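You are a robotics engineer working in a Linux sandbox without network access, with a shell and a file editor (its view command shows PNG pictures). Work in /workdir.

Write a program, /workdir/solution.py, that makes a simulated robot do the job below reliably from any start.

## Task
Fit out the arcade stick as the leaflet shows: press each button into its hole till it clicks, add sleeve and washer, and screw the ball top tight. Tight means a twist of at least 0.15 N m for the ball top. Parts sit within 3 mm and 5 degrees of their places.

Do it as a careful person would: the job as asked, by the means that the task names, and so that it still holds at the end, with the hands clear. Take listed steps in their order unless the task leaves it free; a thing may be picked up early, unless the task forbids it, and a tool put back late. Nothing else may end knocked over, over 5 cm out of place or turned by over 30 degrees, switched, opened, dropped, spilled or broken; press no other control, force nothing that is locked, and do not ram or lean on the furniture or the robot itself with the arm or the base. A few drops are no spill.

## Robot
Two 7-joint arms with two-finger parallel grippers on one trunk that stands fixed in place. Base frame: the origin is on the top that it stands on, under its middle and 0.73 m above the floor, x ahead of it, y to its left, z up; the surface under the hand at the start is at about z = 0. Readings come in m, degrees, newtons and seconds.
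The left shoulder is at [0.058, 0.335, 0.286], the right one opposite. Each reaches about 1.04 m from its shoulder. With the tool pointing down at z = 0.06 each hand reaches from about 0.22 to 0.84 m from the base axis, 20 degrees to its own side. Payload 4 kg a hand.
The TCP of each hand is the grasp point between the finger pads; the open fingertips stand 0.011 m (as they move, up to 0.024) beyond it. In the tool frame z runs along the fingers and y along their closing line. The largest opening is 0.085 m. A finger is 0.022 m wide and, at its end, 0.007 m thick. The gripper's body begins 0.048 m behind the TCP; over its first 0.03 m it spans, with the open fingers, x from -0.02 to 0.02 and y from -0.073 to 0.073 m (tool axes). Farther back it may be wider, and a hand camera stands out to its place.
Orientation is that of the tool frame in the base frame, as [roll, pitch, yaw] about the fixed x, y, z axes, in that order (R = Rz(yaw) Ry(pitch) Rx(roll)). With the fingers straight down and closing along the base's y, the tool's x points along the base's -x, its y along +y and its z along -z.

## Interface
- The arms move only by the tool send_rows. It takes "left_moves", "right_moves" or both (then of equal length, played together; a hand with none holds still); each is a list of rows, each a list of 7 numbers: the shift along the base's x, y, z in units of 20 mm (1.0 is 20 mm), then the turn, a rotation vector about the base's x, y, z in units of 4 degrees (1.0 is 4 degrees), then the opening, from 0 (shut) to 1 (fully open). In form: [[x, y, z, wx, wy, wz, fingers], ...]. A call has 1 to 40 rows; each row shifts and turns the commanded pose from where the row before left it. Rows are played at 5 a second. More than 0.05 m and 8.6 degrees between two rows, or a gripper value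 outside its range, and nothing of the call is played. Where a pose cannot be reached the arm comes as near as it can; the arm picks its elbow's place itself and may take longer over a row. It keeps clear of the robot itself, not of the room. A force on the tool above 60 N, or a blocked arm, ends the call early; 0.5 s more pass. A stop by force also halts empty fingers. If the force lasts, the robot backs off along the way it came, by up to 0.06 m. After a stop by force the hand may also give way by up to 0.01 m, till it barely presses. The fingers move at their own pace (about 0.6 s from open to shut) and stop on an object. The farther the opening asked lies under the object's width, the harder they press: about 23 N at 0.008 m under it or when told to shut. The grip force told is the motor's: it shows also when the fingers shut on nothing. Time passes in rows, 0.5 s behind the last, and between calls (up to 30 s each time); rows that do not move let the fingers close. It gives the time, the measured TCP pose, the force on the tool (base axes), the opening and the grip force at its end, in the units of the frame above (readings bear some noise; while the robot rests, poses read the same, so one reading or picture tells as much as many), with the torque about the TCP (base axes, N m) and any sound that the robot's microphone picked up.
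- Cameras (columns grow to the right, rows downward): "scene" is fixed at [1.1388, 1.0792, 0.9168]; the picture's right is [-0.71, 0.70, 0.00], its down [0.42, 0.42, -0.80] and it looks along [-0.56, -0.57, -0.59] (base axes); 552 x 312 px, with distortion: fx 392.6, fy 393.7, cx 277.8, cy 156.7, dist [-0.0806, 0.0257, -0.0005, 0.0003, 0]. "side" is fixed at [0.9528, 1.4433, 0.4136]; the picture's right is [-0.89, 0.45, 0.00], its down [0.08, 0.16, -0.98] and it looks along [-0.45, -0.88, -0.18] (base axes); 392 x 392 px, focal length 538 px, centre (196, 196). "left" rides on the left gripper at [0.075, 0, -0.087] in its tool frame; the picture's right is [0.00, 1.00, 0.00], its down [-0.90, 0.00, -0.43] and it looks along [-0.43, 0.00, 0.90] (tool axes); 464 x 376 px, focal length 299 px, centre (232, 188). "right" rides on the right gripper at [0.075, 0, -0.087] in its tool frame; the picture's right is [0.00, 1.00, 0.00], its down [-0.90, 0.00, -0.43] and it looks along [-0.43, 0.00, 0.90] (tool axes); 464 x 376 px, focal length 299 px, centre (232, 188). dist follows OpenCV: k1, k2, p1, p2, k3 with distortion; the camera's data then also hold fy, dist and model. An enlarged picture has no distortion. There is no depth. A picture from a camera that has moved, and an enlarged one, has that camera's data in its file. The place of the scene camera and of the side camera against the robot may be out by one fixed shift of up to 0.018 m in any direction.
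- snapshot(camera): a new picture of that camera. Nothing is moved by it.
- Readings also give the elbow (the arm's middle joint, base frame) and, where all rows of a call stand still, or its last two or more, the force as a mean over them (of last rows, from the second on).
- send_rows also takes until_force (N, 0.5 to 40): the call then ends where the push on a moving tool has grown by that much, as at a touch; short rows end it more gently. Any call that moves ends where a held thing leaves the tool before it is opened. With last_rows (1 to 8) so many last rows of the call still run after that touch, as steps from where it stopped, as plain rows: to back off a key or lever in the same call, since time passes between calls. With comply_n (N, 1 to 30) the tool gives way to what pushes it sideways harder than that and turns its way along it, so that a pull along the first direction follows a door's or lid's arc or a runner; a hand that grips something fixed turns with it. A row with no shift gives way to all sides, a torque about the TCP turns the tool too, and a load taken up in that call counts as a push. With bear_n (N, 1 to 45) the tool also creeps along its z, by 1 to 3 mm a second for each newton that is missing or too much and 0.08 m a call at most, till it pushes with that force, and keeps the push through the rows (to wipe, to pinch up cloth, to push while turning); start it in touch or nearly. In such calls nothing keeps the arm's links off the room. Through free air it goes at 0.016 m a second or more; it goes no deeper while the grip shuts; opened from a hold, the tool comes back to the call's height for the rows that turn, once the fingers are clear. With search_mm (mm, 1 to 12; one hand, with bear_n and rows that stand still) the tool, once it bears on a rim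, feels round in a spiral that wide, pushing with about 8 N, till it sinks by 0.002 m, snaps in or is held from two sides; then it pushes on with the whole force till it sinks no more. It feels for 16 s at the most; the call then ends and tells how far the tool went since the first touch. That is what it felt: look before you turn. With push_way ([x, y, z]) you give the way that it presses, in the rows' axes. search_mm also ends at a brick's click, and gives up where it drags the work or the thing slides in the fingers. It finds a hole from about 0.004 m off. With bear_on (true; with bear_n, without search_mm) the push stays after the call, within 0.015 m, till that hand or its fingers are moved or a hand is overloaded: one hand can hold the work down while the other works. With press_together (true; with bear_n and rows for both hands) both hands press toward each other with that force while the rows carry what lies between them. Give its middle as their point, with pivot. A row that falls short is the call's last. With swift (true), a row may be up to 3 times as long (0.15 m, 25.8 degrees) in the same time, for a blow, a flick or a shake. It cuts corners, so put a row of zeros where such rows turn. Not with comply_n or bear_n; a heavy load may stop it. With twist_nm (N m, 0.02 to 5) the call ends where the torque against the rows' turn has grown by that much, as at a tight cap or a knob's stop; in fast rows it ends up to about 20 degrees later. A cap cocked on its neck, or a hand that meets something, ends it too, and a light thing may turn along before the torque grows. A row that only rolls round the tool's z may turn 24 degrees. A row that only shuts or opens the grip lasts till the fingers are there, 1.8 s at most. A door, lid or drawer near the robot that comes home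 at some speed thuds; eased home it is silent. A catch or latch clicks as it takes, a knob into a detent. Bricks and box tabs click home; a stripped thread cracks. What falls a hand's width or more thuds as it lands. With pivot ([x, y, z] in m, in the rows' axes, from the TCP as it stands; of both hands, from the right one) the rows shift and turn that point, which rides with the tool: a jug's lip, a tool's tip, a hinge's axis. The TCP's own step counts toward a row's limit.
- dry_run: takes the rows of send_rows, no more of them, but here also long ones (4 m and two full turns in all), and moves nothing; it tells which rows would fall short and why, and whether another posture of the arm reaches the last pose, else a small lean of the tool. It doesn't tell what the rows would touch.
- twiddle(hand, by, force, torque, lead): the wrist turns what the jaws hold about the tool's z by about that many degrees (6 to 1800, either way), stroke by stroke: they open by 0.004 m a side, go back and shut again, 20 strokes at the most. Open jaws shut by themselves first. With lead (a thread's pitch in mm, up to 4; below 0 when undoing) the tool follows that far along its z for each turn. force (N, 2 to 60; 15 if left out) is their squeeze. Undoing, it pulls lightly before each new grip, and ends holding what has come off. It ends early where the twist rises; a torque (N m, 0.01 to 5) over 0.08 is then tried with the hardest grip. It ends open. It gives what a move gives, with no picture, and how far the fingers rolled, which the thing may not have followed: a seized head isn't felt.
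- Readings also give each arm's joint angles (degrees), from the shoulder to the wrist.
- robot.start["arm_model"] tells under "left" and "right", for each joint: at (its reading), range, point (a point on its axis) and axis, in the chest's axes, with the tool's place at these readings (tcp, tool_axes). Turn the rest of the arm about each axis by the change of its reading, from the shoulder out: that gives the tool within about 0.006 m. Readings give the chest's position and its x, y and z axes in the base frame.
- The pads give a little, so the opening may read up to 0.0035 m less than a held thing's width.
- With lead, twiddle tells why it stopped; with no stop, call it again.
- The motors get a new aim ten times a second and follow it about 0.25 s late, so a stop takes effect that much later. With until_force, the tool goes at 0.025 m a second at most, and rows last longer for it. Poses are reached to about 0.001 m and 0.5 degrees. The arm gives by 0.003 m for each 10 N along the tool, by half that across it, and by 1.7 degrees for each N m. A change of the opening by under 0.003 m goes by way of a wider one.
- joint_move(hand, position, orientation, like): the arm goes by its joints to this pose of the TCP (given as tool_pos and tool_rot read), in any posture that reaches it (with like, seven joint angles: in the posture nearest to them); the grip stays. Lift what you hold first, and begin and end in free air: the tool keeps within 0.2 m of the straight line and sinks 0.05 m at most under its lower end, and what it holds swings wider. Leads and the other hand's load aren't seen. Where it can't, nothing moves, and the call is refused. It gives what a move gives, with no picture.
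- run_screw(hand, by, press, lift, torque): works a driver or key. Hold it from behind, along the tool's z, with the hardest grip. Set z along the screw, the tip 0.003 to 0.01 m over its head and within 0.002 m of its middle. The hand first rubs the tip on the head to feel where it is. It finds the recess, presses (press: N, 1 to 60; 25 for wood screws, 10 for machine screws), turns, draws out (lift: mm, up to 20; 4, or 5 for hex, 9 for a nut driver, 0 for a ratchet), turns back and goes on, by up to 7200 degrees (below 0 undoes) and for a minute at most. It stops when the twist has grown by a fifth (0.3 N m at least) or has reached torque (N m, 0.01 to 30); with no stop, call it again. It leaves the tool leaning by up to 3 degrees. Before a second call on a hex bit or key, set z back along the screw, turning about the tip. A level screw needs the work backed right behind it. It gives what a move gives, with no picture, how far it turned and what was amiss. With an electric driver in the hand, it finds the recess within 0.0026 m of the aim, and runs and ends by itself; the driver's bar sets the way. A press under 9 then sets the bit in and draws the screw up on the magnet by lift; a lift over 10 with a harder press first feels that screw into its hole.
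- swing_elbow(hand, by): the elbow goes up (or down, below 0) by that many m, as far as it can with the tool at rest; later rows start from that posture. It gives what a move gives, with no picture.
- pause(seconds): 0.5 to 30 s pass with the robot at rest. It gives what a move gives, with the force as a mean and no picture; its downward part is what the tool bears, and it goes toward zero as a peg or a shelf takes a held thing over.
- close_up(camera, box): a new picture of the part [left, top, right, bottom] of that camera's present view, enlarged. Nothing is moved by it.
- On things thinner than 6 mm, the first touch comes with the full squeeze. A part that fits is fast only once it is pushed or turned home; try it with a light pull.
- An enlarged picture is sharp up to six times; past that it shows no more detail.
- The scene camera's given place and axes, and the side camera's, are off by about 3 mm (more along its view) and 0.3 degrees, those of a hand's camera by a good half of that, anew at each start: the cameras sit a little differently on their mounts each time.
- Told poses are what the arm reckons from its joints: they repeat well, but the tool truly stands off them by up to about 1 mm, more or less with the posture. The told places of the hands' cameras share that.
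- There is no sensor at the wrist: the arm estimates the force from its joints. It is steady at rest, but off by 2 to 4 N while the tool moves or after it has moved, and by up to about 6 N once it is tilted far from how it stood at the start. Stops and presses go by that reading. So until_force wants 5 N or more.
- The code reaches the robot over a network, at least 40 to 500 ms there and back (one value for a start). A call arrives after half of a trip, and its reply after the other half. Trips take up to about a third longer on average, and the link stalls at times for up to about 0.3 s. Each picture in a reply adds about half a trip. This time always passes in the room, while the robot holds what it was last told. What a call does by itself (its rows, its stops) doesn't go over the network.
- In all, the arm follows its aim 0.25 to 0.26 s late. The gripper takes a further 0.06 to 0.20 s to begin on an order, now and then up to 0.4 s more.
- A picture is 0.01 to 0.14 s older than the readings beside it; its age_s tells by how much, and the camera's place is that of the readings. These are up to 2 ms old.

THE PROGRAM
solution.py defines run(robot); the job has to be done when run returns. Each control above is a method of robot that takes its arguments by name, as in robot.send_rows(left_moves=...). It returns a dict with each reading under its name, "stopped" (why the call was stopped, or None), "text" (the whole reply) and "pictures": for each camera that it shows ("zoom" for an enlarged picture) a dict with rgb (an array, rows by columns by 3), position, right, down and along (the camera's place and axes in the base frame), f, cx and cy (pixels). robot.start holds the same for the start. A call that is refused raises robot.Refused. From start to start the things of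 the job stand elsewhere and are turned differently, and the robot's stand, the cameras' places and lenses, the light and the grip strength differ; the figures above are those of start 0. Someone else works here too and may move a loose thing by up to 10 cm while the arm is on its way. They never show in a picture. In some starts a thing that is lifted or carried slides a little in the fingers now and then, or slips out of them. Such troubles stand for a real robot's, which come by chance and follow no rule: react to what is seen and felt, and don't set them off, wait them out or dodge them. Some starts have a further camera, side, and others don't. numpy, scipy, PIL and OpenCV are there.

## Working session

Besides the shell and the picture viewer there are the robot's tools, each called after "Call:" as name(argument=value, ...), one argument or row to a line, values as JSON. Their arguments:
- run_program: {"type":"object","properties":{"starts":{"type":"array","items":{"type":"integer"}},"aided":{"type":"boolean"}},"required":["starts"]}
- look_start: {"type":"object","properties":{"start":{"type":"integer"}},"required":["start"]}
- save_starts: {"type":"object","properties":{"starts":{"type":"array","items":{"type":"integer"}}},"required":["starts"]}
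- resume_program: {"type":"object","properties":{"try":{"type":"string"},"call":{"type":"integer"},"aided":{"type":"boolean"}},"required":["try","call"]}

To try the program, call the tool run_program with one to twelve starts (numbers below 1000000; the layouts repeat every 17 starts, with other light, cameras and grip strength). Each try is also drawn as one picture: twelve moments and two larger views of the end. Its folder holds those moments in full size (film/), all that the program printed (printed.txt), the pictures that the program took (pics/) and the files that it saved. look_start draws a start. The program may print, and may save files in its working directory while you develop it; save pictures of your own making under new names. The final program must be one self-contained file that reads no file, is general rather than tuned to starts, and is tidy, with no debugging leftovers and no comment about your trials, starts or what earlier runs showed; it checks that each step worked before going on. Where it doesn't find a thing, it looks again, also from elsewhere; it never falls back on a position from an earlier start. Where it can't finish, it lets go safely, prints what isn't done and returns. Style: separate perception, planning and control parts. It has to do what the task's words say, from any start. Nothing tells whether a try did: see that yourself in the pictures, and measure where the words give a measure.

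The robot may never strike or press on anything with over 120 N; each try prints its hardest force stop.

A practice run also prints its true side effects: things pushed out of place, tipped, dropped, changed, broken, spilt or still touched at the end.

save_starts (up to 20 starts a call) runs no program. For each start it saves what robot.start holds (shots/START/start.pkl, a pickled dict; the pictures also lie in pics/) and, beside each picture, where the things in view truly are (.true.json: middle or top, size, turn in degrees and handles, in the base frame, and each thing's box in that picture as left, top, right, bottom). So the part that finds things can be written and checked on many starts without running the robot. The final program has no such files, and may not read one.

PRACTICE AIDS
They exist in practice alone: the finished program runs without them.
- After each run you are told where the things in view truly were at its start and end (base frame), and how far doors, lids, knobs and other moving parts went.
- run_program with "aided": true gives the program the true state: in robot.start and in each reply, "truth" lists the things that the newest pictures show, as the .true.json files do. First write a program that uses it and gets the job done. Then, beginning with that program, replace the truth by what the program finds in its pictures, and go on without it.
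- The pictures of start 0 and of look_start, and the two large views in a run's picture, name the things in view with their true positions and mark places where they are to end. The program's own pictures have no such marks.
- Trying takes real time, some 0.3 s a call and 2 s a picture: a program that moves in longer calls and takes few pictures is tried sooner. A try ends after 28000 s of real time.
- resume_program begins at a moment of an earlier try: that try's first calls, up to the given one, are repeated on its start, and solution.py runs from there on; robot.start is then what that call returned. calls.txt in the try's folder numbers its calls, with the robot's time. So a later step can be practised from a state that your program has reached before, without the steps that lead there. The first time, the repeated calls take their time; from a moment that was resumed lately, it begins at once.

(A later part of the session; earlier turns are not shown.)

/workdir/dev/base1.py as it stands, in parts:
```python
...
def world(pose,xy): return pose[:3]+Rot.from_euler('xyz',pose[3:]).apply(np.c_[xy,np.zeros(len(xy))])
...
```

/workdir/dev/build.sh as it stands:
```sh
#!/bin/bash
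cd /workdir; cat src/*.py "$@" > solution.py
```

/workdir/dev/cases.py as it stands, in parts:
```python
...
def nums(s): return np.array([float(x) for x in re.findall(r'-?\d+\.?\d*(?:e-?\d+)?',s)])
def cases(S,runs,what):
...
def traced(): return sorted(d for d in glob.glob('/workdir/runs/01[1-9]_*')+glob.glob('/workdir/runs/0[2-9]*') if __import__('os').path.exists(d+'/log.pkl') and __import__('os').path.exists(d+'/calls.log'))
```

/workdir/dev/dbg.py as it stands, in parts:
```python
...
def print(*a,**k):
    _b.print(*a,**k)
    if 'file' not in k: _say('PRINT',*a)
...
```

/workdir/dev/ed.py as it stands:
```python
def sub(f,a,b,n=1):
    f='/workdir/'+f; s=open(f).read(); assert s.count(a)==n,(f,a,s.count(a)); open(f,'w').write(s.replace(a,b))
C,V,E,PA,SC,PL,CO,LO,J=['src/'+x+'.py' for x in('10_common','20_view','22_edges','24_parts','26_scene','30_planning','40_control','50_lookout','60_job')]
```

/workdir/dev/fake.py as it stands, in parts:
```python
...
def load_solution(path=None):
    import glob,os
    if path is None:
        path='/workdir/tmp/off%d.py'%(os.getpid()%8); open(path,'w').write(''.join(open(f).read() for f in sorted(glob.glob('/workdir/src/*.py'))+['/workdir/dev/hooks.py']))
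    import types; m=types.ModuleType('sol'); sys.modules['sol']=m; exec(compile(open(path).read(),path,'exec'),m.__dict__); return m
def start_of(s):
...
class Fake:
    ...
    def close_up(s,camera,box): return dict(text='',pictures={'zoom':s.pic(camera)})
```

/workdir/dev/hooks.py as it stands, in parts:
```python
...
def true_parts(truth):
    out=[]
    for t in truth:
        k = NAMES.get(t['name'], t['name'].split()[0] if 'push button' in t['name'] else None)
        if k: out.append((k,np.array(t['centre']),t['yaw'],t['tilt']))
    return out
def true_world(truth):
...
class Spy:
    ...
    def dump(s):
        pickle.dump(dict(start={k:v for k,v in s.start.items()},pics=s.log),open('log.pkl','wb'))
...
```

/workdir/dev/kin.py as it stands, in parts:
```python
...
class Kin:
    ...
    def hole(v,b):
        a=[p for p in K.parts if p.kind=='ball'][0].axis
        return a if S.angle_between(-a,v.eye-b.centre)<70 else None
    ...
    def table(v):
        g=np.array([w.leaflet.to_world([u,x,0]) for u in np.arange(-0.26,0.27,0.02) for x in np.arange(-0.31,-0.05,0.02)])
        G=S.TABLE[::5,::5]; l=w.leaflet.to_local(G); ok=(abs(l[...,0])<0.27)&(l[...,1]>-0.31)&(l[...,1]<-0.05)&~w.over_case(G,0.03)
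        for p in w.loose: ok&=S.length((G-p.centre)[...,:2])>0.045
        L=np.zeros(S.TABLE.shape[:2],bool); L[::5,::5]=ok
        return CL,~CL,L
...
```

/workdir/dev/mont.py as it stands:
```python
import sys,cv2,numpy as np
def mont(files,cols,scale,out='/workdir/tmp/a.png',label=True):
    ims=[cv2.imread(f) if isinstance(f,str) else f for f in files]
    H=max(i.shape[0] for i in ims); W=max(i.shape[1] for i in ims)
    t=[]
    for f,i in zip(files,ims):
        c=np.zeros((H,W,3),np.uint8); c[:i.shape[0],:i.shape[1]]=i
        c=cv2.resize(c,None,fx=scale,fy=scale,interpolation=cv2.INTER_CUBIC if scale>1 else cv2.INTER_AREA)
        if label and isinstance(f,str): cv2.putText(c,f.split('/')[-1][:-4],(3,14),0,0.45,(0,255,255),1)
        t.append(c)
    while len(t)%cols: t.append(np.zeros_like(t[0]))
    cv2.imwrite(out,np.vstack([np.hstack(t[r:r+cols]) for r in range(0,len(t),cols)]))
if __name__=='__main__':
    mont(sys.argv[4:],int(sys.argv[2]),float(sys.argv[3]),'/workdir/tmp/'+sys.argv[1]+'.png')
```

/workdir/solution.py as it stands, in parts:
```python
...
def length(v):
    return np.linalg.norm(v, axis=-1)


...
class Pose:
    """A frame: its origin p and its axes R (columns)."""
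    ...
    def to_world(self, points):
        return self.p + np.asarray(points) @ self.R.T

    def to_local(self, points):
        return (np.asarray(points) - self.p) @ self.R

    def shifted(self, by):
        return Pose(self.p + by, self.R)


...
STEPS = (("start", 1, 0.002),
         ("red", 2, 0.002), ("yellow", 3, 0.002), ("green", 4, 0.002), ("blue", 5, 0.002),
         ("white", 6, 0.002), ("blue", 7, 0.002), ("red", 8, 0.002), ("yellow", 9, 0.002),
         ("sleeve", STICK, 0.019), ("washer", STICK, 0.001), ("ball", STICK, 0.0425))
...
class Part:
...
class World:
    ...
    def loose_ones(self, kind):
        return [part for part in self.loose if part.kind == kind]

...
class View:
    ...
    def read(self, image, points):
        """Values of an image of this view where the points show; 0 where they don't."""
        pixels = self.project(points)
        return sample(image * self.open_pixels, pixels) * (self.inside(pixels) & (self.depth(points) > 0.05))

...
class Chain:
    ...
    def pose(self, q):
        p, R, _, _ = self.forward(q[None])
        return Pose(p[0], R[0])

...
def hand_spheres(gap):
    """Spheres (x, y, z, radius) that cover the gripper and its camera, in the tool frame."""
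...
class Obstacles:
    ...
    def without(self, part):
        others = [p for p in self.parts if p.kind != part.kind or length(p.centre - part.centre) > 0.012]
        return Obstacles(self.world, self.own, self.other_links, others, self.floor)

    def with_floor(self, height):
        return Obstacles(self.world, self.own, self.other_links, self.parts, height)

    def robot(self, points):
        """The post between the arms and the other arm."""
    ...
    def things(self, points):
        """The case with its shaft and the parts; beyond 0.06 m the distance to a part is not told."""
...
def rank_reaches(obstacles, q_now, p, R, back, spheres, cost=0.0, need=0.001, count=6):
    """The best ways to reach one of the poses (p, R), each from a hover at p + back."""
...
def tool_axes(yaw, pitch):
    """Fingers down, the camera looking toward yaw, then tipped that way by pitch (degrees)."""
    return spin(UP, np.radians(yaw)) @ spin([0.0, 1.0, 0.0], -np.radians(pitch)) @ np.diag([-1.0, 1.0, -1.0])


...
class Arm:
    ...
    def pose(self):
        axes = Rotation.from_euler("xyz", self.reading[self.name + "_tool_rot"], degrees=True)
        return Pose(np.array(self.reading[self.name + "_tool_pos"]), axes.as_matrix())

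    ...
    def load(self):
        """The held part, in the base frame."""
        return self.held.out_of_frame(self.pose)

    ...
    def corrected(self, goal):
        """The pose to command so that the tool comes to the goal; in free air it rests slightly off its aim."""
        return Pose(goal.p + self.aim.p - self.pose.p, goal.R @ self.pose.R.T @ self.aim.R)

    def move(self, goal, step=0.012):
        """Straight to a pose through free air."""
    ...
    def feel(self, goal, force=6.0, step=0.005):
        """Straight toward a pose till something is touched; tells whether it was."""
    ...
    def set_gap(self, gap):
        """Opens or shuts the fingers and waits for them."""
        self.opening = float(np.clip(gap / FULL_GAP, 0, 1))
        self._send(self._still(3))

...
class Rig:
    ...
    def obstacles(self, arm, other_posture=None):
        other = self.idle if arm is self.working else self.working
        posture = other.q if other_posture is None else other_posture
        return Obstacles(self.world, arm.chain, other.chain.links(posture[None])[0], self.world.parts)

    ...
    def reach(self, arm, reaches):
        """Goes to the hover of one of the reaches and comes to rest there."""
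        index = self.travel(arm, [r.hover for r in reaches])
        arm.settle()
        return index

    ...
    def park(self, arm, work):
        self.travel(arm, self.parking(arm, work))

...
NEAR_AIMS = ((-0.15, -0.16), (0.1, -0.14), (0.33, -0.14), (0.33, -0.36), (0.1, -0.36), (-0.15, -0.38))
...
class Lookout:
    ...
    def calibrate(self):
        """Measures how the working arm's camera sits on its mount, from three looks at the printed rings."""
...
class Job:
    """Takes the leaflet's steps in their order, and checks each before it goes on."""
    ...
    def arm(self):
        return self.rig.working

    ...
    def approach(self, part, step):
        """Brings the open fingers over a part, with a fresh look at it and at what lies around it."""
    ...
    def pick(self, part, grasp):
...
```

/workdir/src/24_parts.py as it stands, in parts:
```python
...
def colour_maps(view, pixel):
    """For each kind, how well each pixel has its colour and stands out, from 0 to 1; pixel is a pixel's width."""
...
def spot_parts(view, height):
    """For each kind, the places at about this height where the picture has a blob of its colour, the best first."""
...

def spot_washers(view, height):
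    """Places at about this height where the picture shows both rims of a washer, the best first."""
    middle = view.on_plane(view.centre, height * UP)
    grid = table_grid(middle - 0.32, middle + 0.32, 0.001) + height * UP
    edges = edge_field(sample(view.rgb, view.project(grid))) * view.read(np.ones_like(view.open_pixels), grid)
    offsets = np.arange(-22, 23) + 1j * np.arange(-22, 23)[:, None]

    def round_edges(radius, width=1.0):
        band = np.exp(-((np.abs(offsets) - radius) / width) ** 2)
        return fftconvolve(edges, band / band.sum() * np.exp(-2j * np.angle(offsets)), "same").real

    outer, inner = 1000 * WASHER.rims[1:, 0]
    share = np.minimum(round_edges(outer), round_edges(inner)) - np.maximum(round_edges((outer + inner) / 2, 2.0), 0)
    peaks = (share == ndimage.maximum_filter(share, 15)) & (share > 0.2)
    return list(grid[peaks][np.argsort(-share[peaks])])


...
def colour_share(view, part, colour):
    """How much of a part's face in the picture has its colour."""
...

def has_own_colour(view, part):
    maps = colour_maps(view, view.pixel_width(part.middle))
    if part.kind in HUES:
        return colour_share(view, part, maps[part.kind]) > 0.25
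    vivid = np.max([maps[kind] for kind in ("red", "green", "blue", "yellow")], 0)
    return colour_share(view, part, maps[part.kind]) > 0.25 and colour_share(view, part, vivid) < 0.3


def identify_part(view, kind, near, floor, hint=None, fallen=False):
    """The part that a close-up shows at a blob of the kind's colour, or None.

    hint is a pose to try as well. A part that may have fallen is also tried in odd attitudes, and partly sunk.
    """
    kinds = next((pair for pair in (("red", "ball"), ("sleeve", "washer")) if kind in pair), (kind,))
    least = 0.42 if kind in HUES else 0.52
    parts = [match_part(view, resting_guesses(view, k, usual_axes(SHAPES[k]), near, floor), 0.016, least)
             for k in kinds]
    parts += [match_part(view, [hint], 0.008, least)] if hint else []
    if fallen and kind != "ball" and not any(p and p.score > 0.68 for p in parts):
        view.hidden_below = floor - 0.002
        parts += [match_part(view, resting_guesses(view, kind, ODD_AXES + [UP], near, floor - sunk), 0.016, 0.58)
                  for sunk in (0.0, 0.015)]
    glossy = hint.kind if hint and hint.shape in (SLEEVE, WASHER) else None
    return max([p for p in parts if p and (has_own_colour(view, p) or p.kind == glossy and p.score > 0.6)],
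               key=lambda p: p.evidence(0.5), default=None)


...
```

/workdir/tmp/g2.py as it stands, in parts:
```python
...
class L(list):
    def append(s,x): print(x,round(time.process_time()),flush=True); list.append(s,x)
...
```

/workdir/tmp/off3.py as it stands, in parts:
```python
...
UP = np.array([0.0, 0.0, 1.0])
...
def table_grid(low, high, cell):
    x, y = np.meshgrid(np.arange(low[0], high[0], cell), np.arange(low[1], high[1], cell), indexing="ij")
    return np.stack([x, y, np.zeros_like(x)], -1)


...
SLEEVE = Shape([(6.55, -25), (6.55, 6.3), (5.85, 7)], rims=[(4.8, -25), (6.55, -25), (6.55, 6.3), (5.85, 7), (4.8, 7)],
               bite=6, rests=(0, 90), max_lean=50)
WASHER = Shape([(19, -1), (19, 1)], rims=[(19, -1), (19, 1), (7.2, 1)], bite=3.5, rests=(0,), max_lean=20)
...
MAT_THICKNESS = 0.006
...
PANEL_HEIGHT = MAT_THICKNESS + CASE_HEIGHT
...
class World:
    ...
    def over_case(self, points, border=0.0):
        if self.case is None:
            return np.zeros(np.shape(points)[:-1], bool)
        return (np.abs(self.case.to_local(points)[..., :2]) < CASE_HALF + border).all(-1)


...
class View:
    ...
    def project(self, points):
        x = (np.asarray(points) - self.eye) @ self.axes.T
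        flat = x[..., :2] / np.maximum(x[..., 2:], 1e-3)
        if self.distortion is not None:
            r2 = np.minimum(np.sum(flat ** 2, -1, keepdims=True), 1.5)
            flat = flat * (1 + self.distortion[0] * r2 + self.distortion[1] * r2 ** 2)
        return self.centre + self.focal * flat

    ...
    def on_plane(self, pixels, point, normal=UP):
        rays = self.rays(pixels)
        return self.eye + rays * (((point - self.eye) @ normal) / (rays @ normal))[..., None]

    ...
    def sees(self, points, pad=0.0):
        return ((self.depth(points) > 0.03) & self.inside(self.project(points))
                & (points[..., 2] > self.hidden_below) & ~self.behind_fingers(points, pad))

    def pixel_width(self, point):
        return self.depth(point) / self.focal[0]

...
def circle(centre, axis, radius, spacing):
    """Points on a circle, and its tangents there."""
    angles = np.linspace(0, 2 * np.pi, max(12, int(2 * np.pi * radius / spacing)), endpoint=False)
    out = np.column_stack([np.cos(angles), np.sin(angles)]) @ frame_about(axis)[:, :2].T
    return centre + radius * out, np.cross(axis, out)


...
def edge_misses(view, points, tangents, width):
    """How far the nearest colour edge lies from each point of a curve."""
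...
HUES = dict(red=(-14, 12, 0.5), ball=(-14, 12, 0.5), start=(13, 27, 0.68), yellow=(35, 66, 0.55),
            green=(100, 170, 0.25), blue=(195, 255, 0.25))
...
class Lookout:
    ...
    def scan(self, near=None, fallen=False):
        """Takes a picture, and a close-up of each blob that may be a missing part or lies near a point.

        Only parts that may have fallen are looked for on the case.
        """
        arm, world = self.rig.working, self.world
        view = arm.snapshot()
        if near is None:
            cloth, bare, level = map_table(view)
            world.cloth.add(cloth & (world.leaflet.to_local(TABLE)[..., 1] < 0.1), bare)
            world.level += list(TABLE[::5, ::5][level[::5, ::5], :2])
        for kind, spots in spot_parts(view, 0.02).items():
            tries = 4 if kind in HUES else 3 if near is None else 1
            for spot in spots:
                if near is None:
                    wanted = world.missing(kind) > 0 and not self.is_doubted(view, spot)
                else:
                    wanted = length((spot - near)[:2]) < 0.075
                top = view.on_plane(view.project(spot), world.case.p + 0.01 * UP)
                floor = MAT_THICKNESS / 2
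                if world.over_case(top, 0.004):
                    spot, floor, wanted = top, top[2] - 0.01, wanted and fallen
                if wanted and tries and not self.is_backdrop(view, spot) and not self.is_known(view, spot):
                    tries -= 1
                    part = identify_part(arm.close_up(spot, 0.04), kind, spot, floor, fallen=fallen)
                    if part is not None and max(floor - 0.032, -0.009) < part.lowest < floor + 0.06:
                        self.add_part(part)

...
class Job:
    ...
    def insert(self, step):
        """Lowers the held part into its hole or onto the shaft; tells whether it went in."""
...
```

```bash
cd /workdir; python3 - <<'P'
import sys; sys.path.insert(0,'dev')
from ed import *
sub(PA,'''def spot_washers(view, height):
    """Places at about this height where the picture shows both rims of a washer, the best first."""
    middle = view.on_plane(view.centre, height * UP)
    grid = table_grid(middle - 0.32, middle + 0.32, 0.001) + height * UP
''','''def spot_washers(view, world):
    """Places on the table or the panel where the picture shows both rims of a washer, the best first."""
    middle = view.on_plane(view.centre, np.zeros(3))
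    grid = table_grid(middle - 0.32, middle + 0.32, 0.001)
    grid[..., 2] = np.where(world.over_case(grid), PANEL_HEIGHT, MAT_THICKNESS) + 0.003
''')
sub(PA,'(share > 0.2)\n    return list(grid','(share > 0.26)\n    return list(grid')
sub(PA,'''def has_own_colour(view, part):
    maps = colour_maps(view, view.pixel_width(part.middle))
    if part.kind in HUES:
        return colour_share(view, part, maps[part.kind]) > 0.25
    vivid = np.max([maps[kind] for kind in ("red", "green", "blue", "yellow")], 0)
    return colour_share(view, part, maps[part.kind]) > 0.25 and colour_share(view, part, vivid) < 0.3
''','''def looks_right(view, part, is_expected):
    """Whether a match has the colour of its kind. Gloss may turn black to grey, so a washer is told by its hole."""
    maps = colour_maps(view, view.pixel_width(part.middle))
    has_colour = colour_share(view, part, maps[part.kind]) > 0.25
    if part.kind in HUES:
        return has_colour
    if part.shape is WASHER:
        radius, height = WASHER.rims[-1]
        misses, trust = edge_misses(view, *circle(part.centre + height * part.axis, part.axis, radius, 0.001), 0.001)[1:]
        return part.tilt < 38 and np.mean(trust * (np.abs(misses) < 0.0005)) > 0.4
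    vivid = np.max([maps[kind] for kind in ("red", "green", "blue", "yellow")], 0)
    return (has_colour and colour_share(view, part, vivid) < 0.3
            or part.shape is SLEEVE and is_expected and part.score > 0.6)
''')
sub(PA,'''    if fallen and kind != "ball" and not any''','''    if fallen and kind not in ("ball", "washer") and not any''')
sub(PA,'''    glossy = hint.kind if hint and hint.shape in (SLEEVE, WASHER) else None
    return max([p for p in parts if p and (has_own_colour(view, p) or p.kind == glossy and p.score > 0.6)],
''','''    return max([p for p in parts if p and looks_right(view, p, hint and hint.kind == p.kind)],
''')
sub(LO,'''        for kind, spots in spot_parts(view, 0.02).items():
''','''        for kind, spots in dict(spot_parts(view, 0.02), washer=spot_washers(view, world)).items():
''')
P
cat > tmp/w4.py <<'P'
import sys,time; sys.path.insert(0,'/workdir/dev')
from cases import *
S=load_solution()
runs=[r for r in traced() if '/017' in r or '/018' in r][int(sys.argv[1])::2]
k=0; st=dict(tp=0,fn=0,fp=0,tn=0)
for c in cases(S,runs,'identify (washer|sleeve)'):
    kind=c['line'].split()[2]; near=nums(c['line'].split('->')[0])[-3:]/1000; v=c['view']
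    t=[t for t in c['truth'] if t[0]=='washer']
    on=t and np.linalg.norm(v.project(t[0][1])-v.project(near))*v.pixel_width(near)<0.016 and v.sees(t[0][1][None])[0]
    oldfp='-> washer' in c['line'] and not on
    k+=1
    if not on and not oldfp and k%12: continue
    floor=0.058 if near[2]>0.045 else 0.003
    p=S.identify_part(v,kind,near,floor,fallen=False)
    isw=p is not None and p.kind=='washer'
    key='tp' if on and isw else 'fn' if on else 'fp' if isw else 'tn'; st[key]+=1
    if key in('fn','fp') or key=='tp' and np.linalg.norm(p.centre-t[0][1])>0.004: print(c['run'],c['n'],key,c['line'][:60],p and (p.kind,(p.centre*1000).round(),round(p.tilt),round(p.score,2)),t and t[0][1:],flush=True)
print(st)
P
export OMP_NUM_THREADS=1 OPENBLAS_NUM_THREADS=1; time (seq 0 1 | xargs -n1 -P2 timeout 550 python3 tmp/w4.py)
```

```text
018_start42 26 tp # identify sleeve [467. 124.  20.] -> washer [456.1 108.3  1 ('washer', array([456., 108.,  13.]), 1, np.float64(0.76)) (array([0.457, 0.111, 0.016]), -135.0, 0)
018_start42 660 tp # identify sleeve [467. 125.  20.] -> washer [455.7 108.   1 ('washer', array([456., 108.,  12.]), 1, np.float64(0.77)) (array([0.457, 0.111, 0.016]), -135.0, 0)
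018_start42 1356 fn # identify washer [372. 312.  20.] -> None None (array([0.374, 0.307, 0.059]), -139.0, 178)
018_start47 1152 fp # identify washer [290. 227.  20.] -> washer [295.1 233.     ('washer', array([295., 233.,   9.]), 0, np.float64(0.85)) (array([0.298, 0.232, 0.007]), -16.0, 180)
018_start42 1662 fn # identify washer [377. 317.  20.] -> None None (array([0.375, 0.314, 0.058]), 145.0, 2)
018_start42 1666 fn # identify washer [358. 296.  20.] -> None None (array([0.375, 0.314, 0.058]), 145.0, 2)
018_start50 24 fp # identify sleeve [469. 126.  20.] -> washer [454.2 110.8    ('washer', array([454., 111.,  10.]), 1, np.float64(0.69)) (array([0.457, 0.111, 0.016]), -135.0, 0)
018_start50 578 tp # identify washer [467. 120.  20.] -> washer [454.2 111.3  1 ('washer', array([454., 111.,  11.]), 1, np.float64(0.7)) (array([0.457, 0.111, 0.016]), -135.0, 0)
018_start50 1103 fp # identify sleeve [469. 127.  20.] -> washer [454.5 110.8  1 ('washer', array([455., 111.,  10.]), 1, np.float64(0.71)) (array([0.457, 0.111, 0.016]), -135.0, 0)
018_start50 2184 tp # identify sleeve [472. 119.  20.] -> washer [453.  110.3    ('washer', array([453., 110.,  10.]), 1, np.float64(0.65)) (array([0.457, 0.111, 0.016]), -135.0, 0)
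018_start51 222 fp # identify sleeve [294. 138.  20.] -> None ('washer', array([280., 128.,   3.]), 0, np.float64(0.61)) (array([0.422, 0.147, 0.016]), -135.0, 0)
018_start51 851 tp # identify sleeve [433. 158.  20.] -> washer [416.9 143.7    ('washer', array([417., 144.,   9.]), 2, np.float64(0.73)) (array([0.422, 0.147, 0.016]), -135.0, 0)
{'tp': 34, 'fn': 0, 'fp': 3, 'tn': 79}
018_start51 1885 tp # identify washer [664. 442.  68.] -> washer [665.7 419.3  7 ('washer', array([656., 440.,  54.]), 1, np.float64(0.66)) (array([0.654, 0.435, 0.059]), -50.0, 0)
018_start51 1889 tp # identify washer [665. 428.  68.] -> None ('washer', array([659., 446.,  53.]), 1, np.float64(0.55)) (array([0.654, 0.435, 0.059]), -50.0, 0)
018_start51 1894 tp # identify washer [666. 442.  68.] -> washer [666.4 420.3  7 ('washer', array([657., 441.,  54.]), 1, np.float64(0.63)) (array([0.654, 0.435, 0.059]), -50.0, 0)
{'tp': 47, 'fn': 3, 'fp': 1, 'tn': 107}
real	0m58.922s
user	1m37.604s
sys	0m2.864s
```

```bash
cd /workdir; python3 dev/mont.py a 3 1 runs/018_start51/p222.png runs/018_start51/p1889.png runs/018_start42/p1662.png
```

```text
(no output)
```

View /workdir/tmp/a.png

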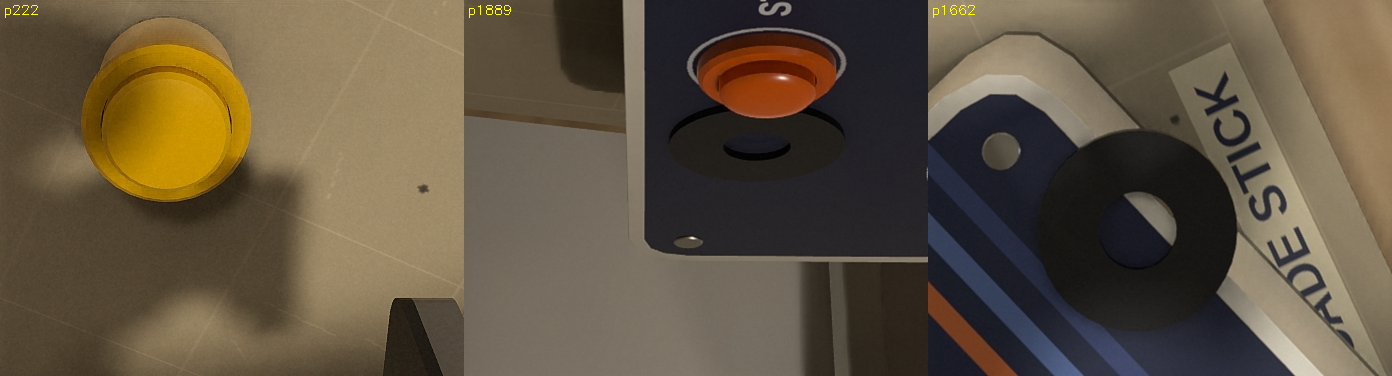

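```bash
cd /workdir; dev/lg 017_start35 "attempt ('washer" 0 60 1 | cut -c1-170; dev/lg 018_start43 "Step 11 (washer): DROP" 0 40 1 | cut -c1-170
```

```text
 # >> attempt ('washer', 0, 0.001)
 # >> approach ('washer', 0, 0.001)
 # plan_pick washer [446.2 251.7 14.8] ax [0. 0. 1.] tilt 0.0 sc 0.77 lean<= 20 -> ('cost 2.4 clear 5.6', 'lean', 10, 'low', np.False_) cpu 0.8
473 jm l t 766.3 [0.4485, 0.255, 0.1331] [-179.8, 10.1, 50.1] F [-0.4, 0.6, -0.9] gap 0.0185
474 rows l t 768.2 [0.4483, 0.2537, 0.1316] [-179.8, 10.2, 50.1] F [-0.1, 0.4, -0.3] gap 0.0185
475 rows l t 769.9 [0.4484, 0.2542, 0.1322] [-179.8, 10.1, 50.1] F [-0.4, 0.3, -0.6] gap 0.0556
476 # identify washer [446. 252. 15.] -> washer [444.2 252.9 15.5] ax [-0. 0.003 1. ] tilt 0.2 sc 0.83 | err [-0.8 0.9 -0.5] true tilt 0
 # plan_pick washer [444.2 252.9 15.5] ax [0. 0. 1.] tilt 0.0 sc 0.83 lean<= 20 -> ('cost 2.1 clear 5.6', 'lean', 10, 'low', np.False_) cpu 0.8
478 jm l t 773.3 [0.4465, 0.2554, 0.132] [-179.8, 10.1, 50.1] F [0.2, 0.3, -0.8] gap 0.0556
479 rows l t 774.4 [0.4464, 0.2553, 0.1321] [-179.8, 10.1, 50.1] F [0.4, 0.3, -0.8] gap 0.0556
 # >> pick
480 rows l t 775.9 [0.4465, 0.2553, 0.1321] [-179.8, 10.1, 50.1] F [0.4, 0.4, -0.5] gap 0.0497
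481 rows l t 780.4 [0.4463, 0.2555, 0.0369] [179.9, 10.0, 49.9] F [-0.5, -0.1, -0.3] gap 0.0497 {uf7.0}
482 rows l t 782.0 [0.4466, 0.2558, 0.0342] [179.9, 10.0, 50.0] F [-0.1, -0.1, 0.0] gap 0.0497 {uf6.0}
483 rows l t 783.5 [0.4466, 0.2557, 0.0341] [179.9, 10.0, 50.0] F [-0.2, -0.4, 0.0] gap 0.0369
484 rows l t 787.0 [0.4462, 0.255, 0.1318] [179.9, 10.0, 49.9] F [-0.3, 0.1, -2.7] gap 0.0369
485 # held washer [-0. -0. 19.1] ax [-0.174 0. -0.985] tilt 170.0 sc 0.00 -> washer [-1.1 -1.3 17.7] ax [-0.153 0.099 -0.983] tilt 169.5 sc 0.87 | err [-1.4 0.7 -0.5] tru
 # >> carry ('washer', 0, 0.001)
486 rows l t 788.8 [0.446, 0.2557, 0.1435] [179.9, 10.0, 50.0] F [0.2, 0.0, -2.2] gap 0.0369
487 jm l t 792.0 [0.2648, 0.4001, 0.1439] [174.2, 7.8, 6.5] F [-0.2, 0.0, -1.2] gap 0.0369
488 rows l t 793.2 [0.2651, 0.4006, 0.1442] [174.2, 7.8, 6.6] F [-1.2, 0.0, -1.4] gap 0.0369
489 # held washer [-1.1 -1.3 17.7] ax [-0.153 0.099 -0.983] tilt 169.5 sc 0.87 -> washer [-1.9 -0.9 17.6] ax [-0.154 0.103 -0.983] tilt 169.3 sc 0.83 | err [-1. 1.2 0.1] 
490 # case [309.1 467.1 58.3] [-0.49 -0.91 54.91] moved [ 0.4 0.1 -0.1] share 0.99
 # >> insert ('washer', 0, 0.001)
491 rows l t 795.5 [0.2647, 0.4016, 0.1155] [173.8, 7.8, 6.5] F [0.2, -0.5, 0.1] gap 0.0369
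492 # held washer [-1.9 -0.9 17.6] ax [-0.154 0.103 -0.983] tilt 169.3 sc 0.83 -> washer [-1.8 -0.8 17.5] ax [-0.153 0.1 -0.983] tilt 169.5 sc 0.82 | err [-1.3 1. -0.6] t
493 # case [308.9 467.4 58.5] [-0.46 -0.91 54.9 ] moved [-0.1 0.3 0.1] share 0.99
494 rows l t 797.4 [0.2656, 0.4022, 0.1146] [173.8, 7.8, 6.5] F [-0.2, -0.3, -0.6] gap 0.0369
495 rows l t 800.0 [0.2661, 0.4017, 0.1006] [174.3, 8.0, 6.6] F [0.7, -1.1, -0.2] gap 0.0364 {uf6.0} stopped in row 9 (left hand): TOUCH
496 rows l t 805.7 [0.2644, 0.4027, 0.0836] [174.7, 7.7, 6.6] F [-0.2, -0.8, 0.5] gap 0.0364 {'search_mm': 3} the left tool went since the first touch: [-0.0016, 0.001, -
497 rows l t 806.6 [0.2644, 0.4027, 0.0836] [174.7, 7.7, 6.7] F [-0.2, -0.4, 0.2] gap 0.0364 {uf6.0}
 # inserted True height 8.9
 # >> leave_in_place ('washer', 0, 0.001)
498 rows l t 808.1 [0.2644, 0.4027, 0.0836] [174.7, 7.7, 6.6] F [-0.6, -0.5, -0.5] gap 0.0432
499 rows l t 810.2 [0.2634, 0.4026, 0.1278] [174.8, 7.6, 6.6] F [0.3, -0.2, -1.6] gap 0.0432
 # >> look_at_place ('washer', 0, 0.001)
500 jm l t 812.1 [0.301, 0.3998, 0.1651] [-179.9, 9.9, -0.1] F [-0.6, -0.4, -1.0] gap 0.0432
501 rows l t 813.2 [0.3008, 0.3999, 0.165] [-180.0, 9.9, -0.1] F [-0.7, -0.5, -0.9] gap 0.0432
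503 # case [307.9 467.4 58.1] [-0.5 -1.18 55.08] moved [-1.1 0. -0.4] share 0.90
504 # place washer [260.9 400.8 58.6] ax [-0.036 0. 0.999] tilt 2.1 sc 0.73 offset [-0.1 0.7 0.6] | err [-0.1 0.8 0.6] true tilt 2
 # >> attempt ('ball', 0, 0.0425)
 # >> inspect_ball
505 jm l t 817.5 [0.5085, 0.1283, 0.1416] [-179.9, 10.1, -79.8] F [-2.1, 1.1, -1.5] gap 0.0432
506 rows l t 818.6 [0.5084, 0.1283, 0.1415] [-179.9, 10.1, -79.7] F [-1.9, 1.0, -1.3] gap 0.0432
507 # hole None
508 jm l t 823.8 [0.3875, 0.2185, 0.169] [179.9, 22.2, 159.8] F [0.2, 0.2, 0.7] gap 0.0432
509 rows l t 825.0 [0.3877, 0.2187, 0.1691] [179.9, 22.2, 159.9] F [-0.1, 0.1, 0.6] gap 0.0432
510 # hole None
511 jm l t 830.7 [0.5666, 0.1325, 0.2153] [158.6, 9.3, 65.0] F [-0.4, -0.3, 0.0] gap 0.0432
512 jm l t 832.4 [0.5253, 0.2224, 0.1419] [180.0, 9.8, 60.1] F [0.5, 0.2, 0.8] gap 0.0432
513 rows l t 833.6 [0.5253, 0.2221, 0.1419] [180.0, 9.8, 60.1] F [0.2, 0.0, 0.5] gap 0.0432
514 # hole None
515 jm l t 836.1 [0.5531, 0.1077, 0.1419] [168.1, 16.5, 76.7] F [-1.2, 1.4, 0.3] gap 0.0432
516 jm l t 841.4 [0.3602, 0.1277, 0.1407] [-179.7, 33.9, -159.8] F [0.1, -0.1, -0.5] gap 0.0432
517 rows l t 842.5 [0.3604, 0.1276, 0.1406] [-179.8, 33.9, -159.8] F [0.0, -0.1, -0.5] gap 0.0432
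518 # hole None
 # >> approach ('ball', 0, 0.0425)
 # plan_pick ball [499.7 178.4 19. ] ax [0. 0. 1.] tilt 0.0 sc 0.86 lean<= 0 -> ('cost 1.9 clear 6.6', 'lean', 0, 'low', np.False_) cpu 0.2
519 jm l t 844.8 [0.3815, 0.1451, 0.1704] [-177.9, 30.4, -144.3] F [0.4, 0.5, -1.0] gap 0.0432
520 jm l t 848.1 [0.4996, 0.1779, 0.1307] [179.8, -0.1, -79.9] F [-0.3, 0.6, 0.5] gap 0.0432
521 rows l t 849.2 [0.4999, 0.1784, 0.1308] [179.9, -0.1, -79.9] F [-0.5, 0.5, 0.6] gap 0.0432
 # PRINT Step 11 (washer): DROP at [-50. 102.], slipped out.
 # >> attempt ('washer', 0, 0.001)
 # >> search
2008 jm l t 3211.3 [0.6189, 0.2755, 0.2492] [-179.9, -25.9, -60.0] F [-0.1, -0.6, -1.7] gap 0.0
2009 rows l t 3212.3 [0.6189, 0.2754, 0.2482] [-180.0, -25.9, -60.1] F [-1.5, -0.3, -1.4] gap 0.0
2010 rows l t 3214.1 [0.6189, 0.2754, 0.2482] [-180.0, -25.9, -60.1] F [-1.6, -0.5, -1.3] gap 0.0853
 # >> approach ('washer', 0, 0.001)
 # plan_pick washer [416.2 314.1 54.3] ax [0.464 0.006 0.886] tilt 27.6 sc 0.62 lean<= 20 -> [] cpu 0.0
 # plan_pick washer [416.2 314.1 54.3] ax [0.464 0.006 0.886] tilt 27.6 sc 0.62 lean<= 20 -> [] cpu 0.0
 # plan_pick washer [416.2 314.1 54.3] ax [0.464 0.006 0.886] tilt 27.6 sc 0.62 lean<= 90 -> [] cpu 0.0
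 # plan_pick washer [416.2 314.1 54.3] ax [0.464 0.006 0.886] tilt 27.6 sc 0.62 lean<= 90 -> [] cpu 0.0
2012 jm l t 3219.2 [0.4098, 0.3154, 0.1287] [179.8, -0.1, -10.0] F [-0.1, -0.5, -1.2] gap 0.0853
2013 rows l t 3220.1 [0.41, 0.3154, 0.1288] [179.8, -0.1, -10.0] F [-0.4, -0.4, -0.3] gap 0.0853
2014 # identify washer [416. 314. 54.] -> washer [415.5 314. 53. ] ax [0.493 0.005 0.87 ] tilt 29.6 sc 0.63 | err [-207.5 40. 46. ] true tilt 0
 # PRINT Step 11 (washer): the part is not where it was.
 # >> attempt ('washer', 0, 0.001)
 # >> search
2015 jm l t 3222.8 [0.3847, 0.3136, 0.2494] [179.9, -26.0, -0.1] F [-1.5, -1.5, -1.0] gap 0.0853
2016 rows l t 3223.8 [0.3846, 0.3138, 0.2491] [179.9, -26.0, -0.1] F [-3.2, -1.2, -0.7] gap 0.0853
2018 # identify washer [416. 343. 69.] -> None
2019 # identify washer [396. 296. 69.] -> None
2020 jm l t 3227.5 [0.5372, 0.2974, 0.2884] [179.9, -25.8, -0.1] F [-2.5, -1.1, -2.6] gap 0.0853
2021 rows l t 3228.5 [0.5372, 0.2974, 0.2884] [179.9, -26.0, -0.1] F [-1.9, -1.2, -1.1] gap 0.0853
2023 # identify washer [619. 276. 20.] -> washer [621.8 274.1 6.5] ax [-0.264 0.149 0.953] tilt 17.7 sc 0.80 | err [-1.2 0.1 -0.5] true tilt 0
 # >> approach ('washer', 0, 0.001)
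 # plan_pick washer [621.8 274.1 6.5] ax [-0.264 0.149 0.953] tilt 17.7 sc 0.80 lean<= 20 -> ('cost 3.6 clear 3.2', 'lean', 19, 'low', np.True_) cpu 0.6
2024 jm l t 3232.7 [0.6216, 0.2727, 0.132] [-176.2, 1.9, -40.5] F [-0.7, -0.2, -1.1] gap 0.0853
2025 rows l t 3233.7 [0.6214, 0.2727, 0.1322] [-176.2, 1.8, -40.5] F [-0.7, 0.7, -1.5] gap 0.0853
2026 # identify washer [622. 274. 6.] -> washer [622. 274.1 7.7] ax [ 0.007 -0.01 1. ] tilt 0.7 sc 0.77 | err [-1. 0.1 0.7] true tilt 0
2028 # identify sleeve [570. 267. 20.] -> None
 # plan_pick washer [622. 274.1 7.7] ax [0. 0. 1.] tilt 0.0 sc 0.77 lean<= 20 -> ('cost 2.2 clear 3.1', 'lean', 0, 'low', np.True_) cpu 0.2
2029 jm l t 3237.1 [0.6222, 0.2743, 0.1301] [179.8, -0.1, -69.9] F [-0.5, -0.2, 0.3] gap 0.0853
2030 rows l t 3238.1 [0.6222, 0.2742, 0.1301] [179.8, -0.1, -69.9] F [-0.9, -0.6, -0.6] gap 0.0853
 # >> pick
2031 rows l t 3239.8 [0.6222, 0.2742, 0.1301] [179.8, -0.1, -69.9] F [-0.8, -0.1, -1.2] gap 0.0493
2032 rows l t 3244.6 [0.6217, 0.2739, 0.034] [-179.8, 0.2, -69.8] F [-1.9, -0.9, -0.3] gap 0.0493 {uf7.0}
2033 rows l t 3246.9 [0.6219, 0.274, 0.027] [-179.8, 0.1, -69.9] F [-1.1, -0.4, 2.1] gap 0.0495 {uf6.0}
2034 rows l t 3248.3 [0.6236, 0.2738, 0.0291] [-179.9, 0.0, -70.0] F [-2.1, -0.2, 4.2] gap 0.0365
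2035 rows l t 3251.8 [0.6216, 0.2737, 0.1305] [-179.9, 0.0, -70.0] F [0.6, -0.7, -2.1] gap 0.0365
2036 # held washer [ 0. 0. 21.4] ax [ 0. 0. -1.] tilt 180.0 sc 0.00 -> washer [-1.6 0.8 21. ] ax [-0.008 -0.003 -1. ] tilt 179.5 sc 0.80 | err [-0.6 -0.1 1.5] true tilt 1
 # >> carry ('washer', 0, 0.001)
```

```bash
cd /workdir; python3 - <<'P'
import sys; sys.path.insert(0,'dev')
from ed import *
sub(PA,'''    if part.shape is WASHER:
        radius, height = WASHER.rims[-1]
        misses, trust = edge_misses(view, *circle(part.centre + height * part.axis, part.axis, radius, 0.001), 0.001)[1:]
        return part.tilt < 38 and np.mean(trust * (np.abs(misses) < 0.0005)) > 0.4
    vivid = np.max([maps[kind] for kind in ("red", "green", "blue", "yellow")], 0)
    return (has_colour and colour_share(view, part, vivid) < 0.3
            or part.shape is SLEEVE and is_expected and part.score > 0.6)
''','''    is_plain = colour_share(view, part, np.max([maps[kind] for kind in ("red", "green", "blue", "yellow")], 0)) < 0.3
    if part.shape is WASHER:
        radius, height = WASHER.rims[-1]
        hole = circle(part.centre + height * part.axis, part.axis, radius, 0.001)
        _, misses, trust = edge_misses(view, *hole, 0.001)
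        return is_plain and part.tilt < 38 and np.mean(trust * (np.abs(misses) < 0.0005)) > 0.4
    return has_colour and is_plain or part.shape is SLEEVE and is_expected and part.score > 0.6
''')
P
cat > dev/exp_washer.py <<'P'
# dev experiment: gripping a washer that lies flat
def _exp(robot):
    job=Job(robot); w=job.world; t=true_world(robot.start['truth'])
    w.case,w.leaflet,w.loose=t.case,t.leaflet,t.loose
    for p in w.loose: w.table.append(p.centre[:2])
    rig,look=job.rig,job.lookout; step=STEPS[10]
    rig.park(rig.idle,[w.leaflet.to_world([u,v,0]) for u,v in NEAR_AIMS])
    look.calibrate()
    if not w.loose_ones('washer'): print('no washer'); return
    part,grasp,_=job.approach(w.loose_ones('washer')[0],step); job.pick(part,grasp); arm=job.arm
    g=np.array([w.leaflet.to_world([u,v,0]) for u in np.arange(-0.3,0.31,0.02) for v in np.arange(-0.27,-0.07,0.02)])
    room=rig.obstacles(arm).things(g+0.02*UP); room=np.minimum(room,length((g-part.centre)[:,:2])-0.02)
    mat=g[np.argmax(np.minimum(room,0.07)-0.1*abs(length((g-arm.chain.shoulder)[:,:2])-0.42))]+0.007*UP
    variants=[(0,0.035),(0.0014,0.033),(0,0),(0.0014,0.035),(0,0.033),(0.0014,0)]
    def over(spot,yaws=np.arange(0,360,30)):
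        R=tool_axes(yaws,0*yaws); p=np.tile(spot+0.0216*UP,(len(R),1))
        rs=rank_reaches(rig.obstacles(arm).without(Part('washer',spot,UP)).with_floor(-0.02),arm.q,p,R,np.array([0,0,0.065]),hand_spheres(0.049),need=-0.001)
        return rs[rig.reach(arm,rs)]
    for name,spot in (('panel',w.case.to_world([0.05,-0.068,0.001])),('mat',mat)):
        over(spot)
        for lift,ask in variants:
            if SPY.n>230: return
            if arm.held is not None or arm.gap<0.04:
                arm.held=None; h=arm.aim
                arm.feel(h.shifted(-0.058*UP),7.0); arm.feel(h.shifted(-0.075*UP),5.0,step=0.0015); arm.set_gap(0.055); arm.move(h)
            guess=Part('washer',spot,UP); v=arm.close_up(spot,0.045)
            seen=identify_part(v,'washer',spot,spot[2]-0.001,guess)
            if seen is None:
                tr=[x for x in true_parts(SPY.truth) if x[0]=='washer']; print('not seen',tr)
                if not tr: return
                seen=Part('washer',tr[0][1],UP)
            seen=Part('washer',v.on_plane(v.project(seen.centre),spot),UP); spot=seen.centre
            arm.set_gap(0.049); h=arm.corrected(Pose(spot+(0.0216+0.065)*UP,arm.pose.R))
            arm.feel(h.shifted(-0.062*UP),7.0); touched=arm.feel(h.shifted(-0.074*UP),6.0,step=0.001); z0=arm.pose.p.copy()
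            if lift: arm.move(arm.aim.shifted(lift*UP))
            arm.set_gap(ask); r=arm.reading; a=(arm.gap,r['left_gripper_force'],r['left_ft_force'],((arm.pose.p-z0)*1000).round(1))
            arm.move(h,step=0.008); r=arm.reading
            arm.close_up(arm.pose.to_world([0,0,0.02]),0.04); tr=[x for x in true_parts(SPY.truth) if x[0]=='washer']
            ok=bool(tr) and tr[0][1][2]>spot[2]+0.03
            print('RES',name,lift,ask,'OK' if ok else 'FAIL','touched',touched,'closed',a,'lifted',arm.gap,r['left_gripper_force'],tr and (arm.pose.to_local(tr[0][1])*1000).round(1),tr and tr[0][3],'left' if 'left the tool' in r['text'] else '')
            if not ok:
                arm.set_gap(0.055)
                if tr: spot=tr[0][1]*[1,1,0]+spot[2]*UP
        if arm.gap>0.04:
            h=arm.corrected(Pose(spot+(0.0216+0.065)*UP,arm.pose.R)); arm.set_gap(0.049)
            arm.feel(h.shifted(-0.062*UP),7.0); arm.feel(h.shifted(-0.074*UP),6.0,step=0.001); arm.set_gap(0.034); arm.move(h)
def run(robot):
    global SPY
    SPY=Spy(robot)
    try: _exp(SPY)
    except Setback as e: print('setback',e)
    finally: SPY.dump(); _b.print('calls',SPY.n,'t',SPY.last['t'])
P
dev/build.sh dev/hooks.py dev/dbg.py dev/exp_washer.py; python3 -c "
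import ast;ast.parse(open('/workdir/solution.py').read())"
cat > tmp/chk.py <<'P'
import sys; sys.path.insert(0,'/workdir/dev')
from fake import *
import pickle
S=load_solution()
for s in (0,2,3,5,6,7,8,9,10,13):
    d=pickle.load(open(f'/workdir/shots/{s}/start.pkl','rb')); t=start_of(s)['truth']; w=S.true_world(t)
    print(s,(w.case.p*1000).round(),[ (p.centre*1000).round() for p in w.loose_ones('washer')], w.shirt.mean(0).round(2) if hasattr(w,'shirt') else None)
P
python3 tmp/chk.py
```

```text
0 [559. 412.  58.] [array([422., 146.,  16.])] [ 0.15 -0.11]
2 [548. 412.  58.] [array([422., 147.,  16.])] [ 0.15 -0.11]
3 [513. 343.  58.] [array([422., 146.,  16.])] [ 0.15 -0.11]
5 [540. 379.  58.] [array([457., 111.,  16.])] [ 0.19 -0.15]
6 [336. 356.  58.] [array([445.,  52.,  16.])] [ 0.44 -0.32]
7 [561. 286.  58.] [array([422.,  76.,  16.])] [ 0.15 -0.18]
8 [504. 362.  58.] [array([457., 111.,  16.])] [ 0.19 -0.15]
9 [514. 359.  58.] [array([422.,  76.,  16.])] [ 0.15 -0.18]
10 [302. 568.  58.] [array([395., 302.,  16.])] [ 0.39 -0.07]
13 [444. 298.  58.] [array([422.,  76.,  16.])] [ 0.15 -0.18]
```

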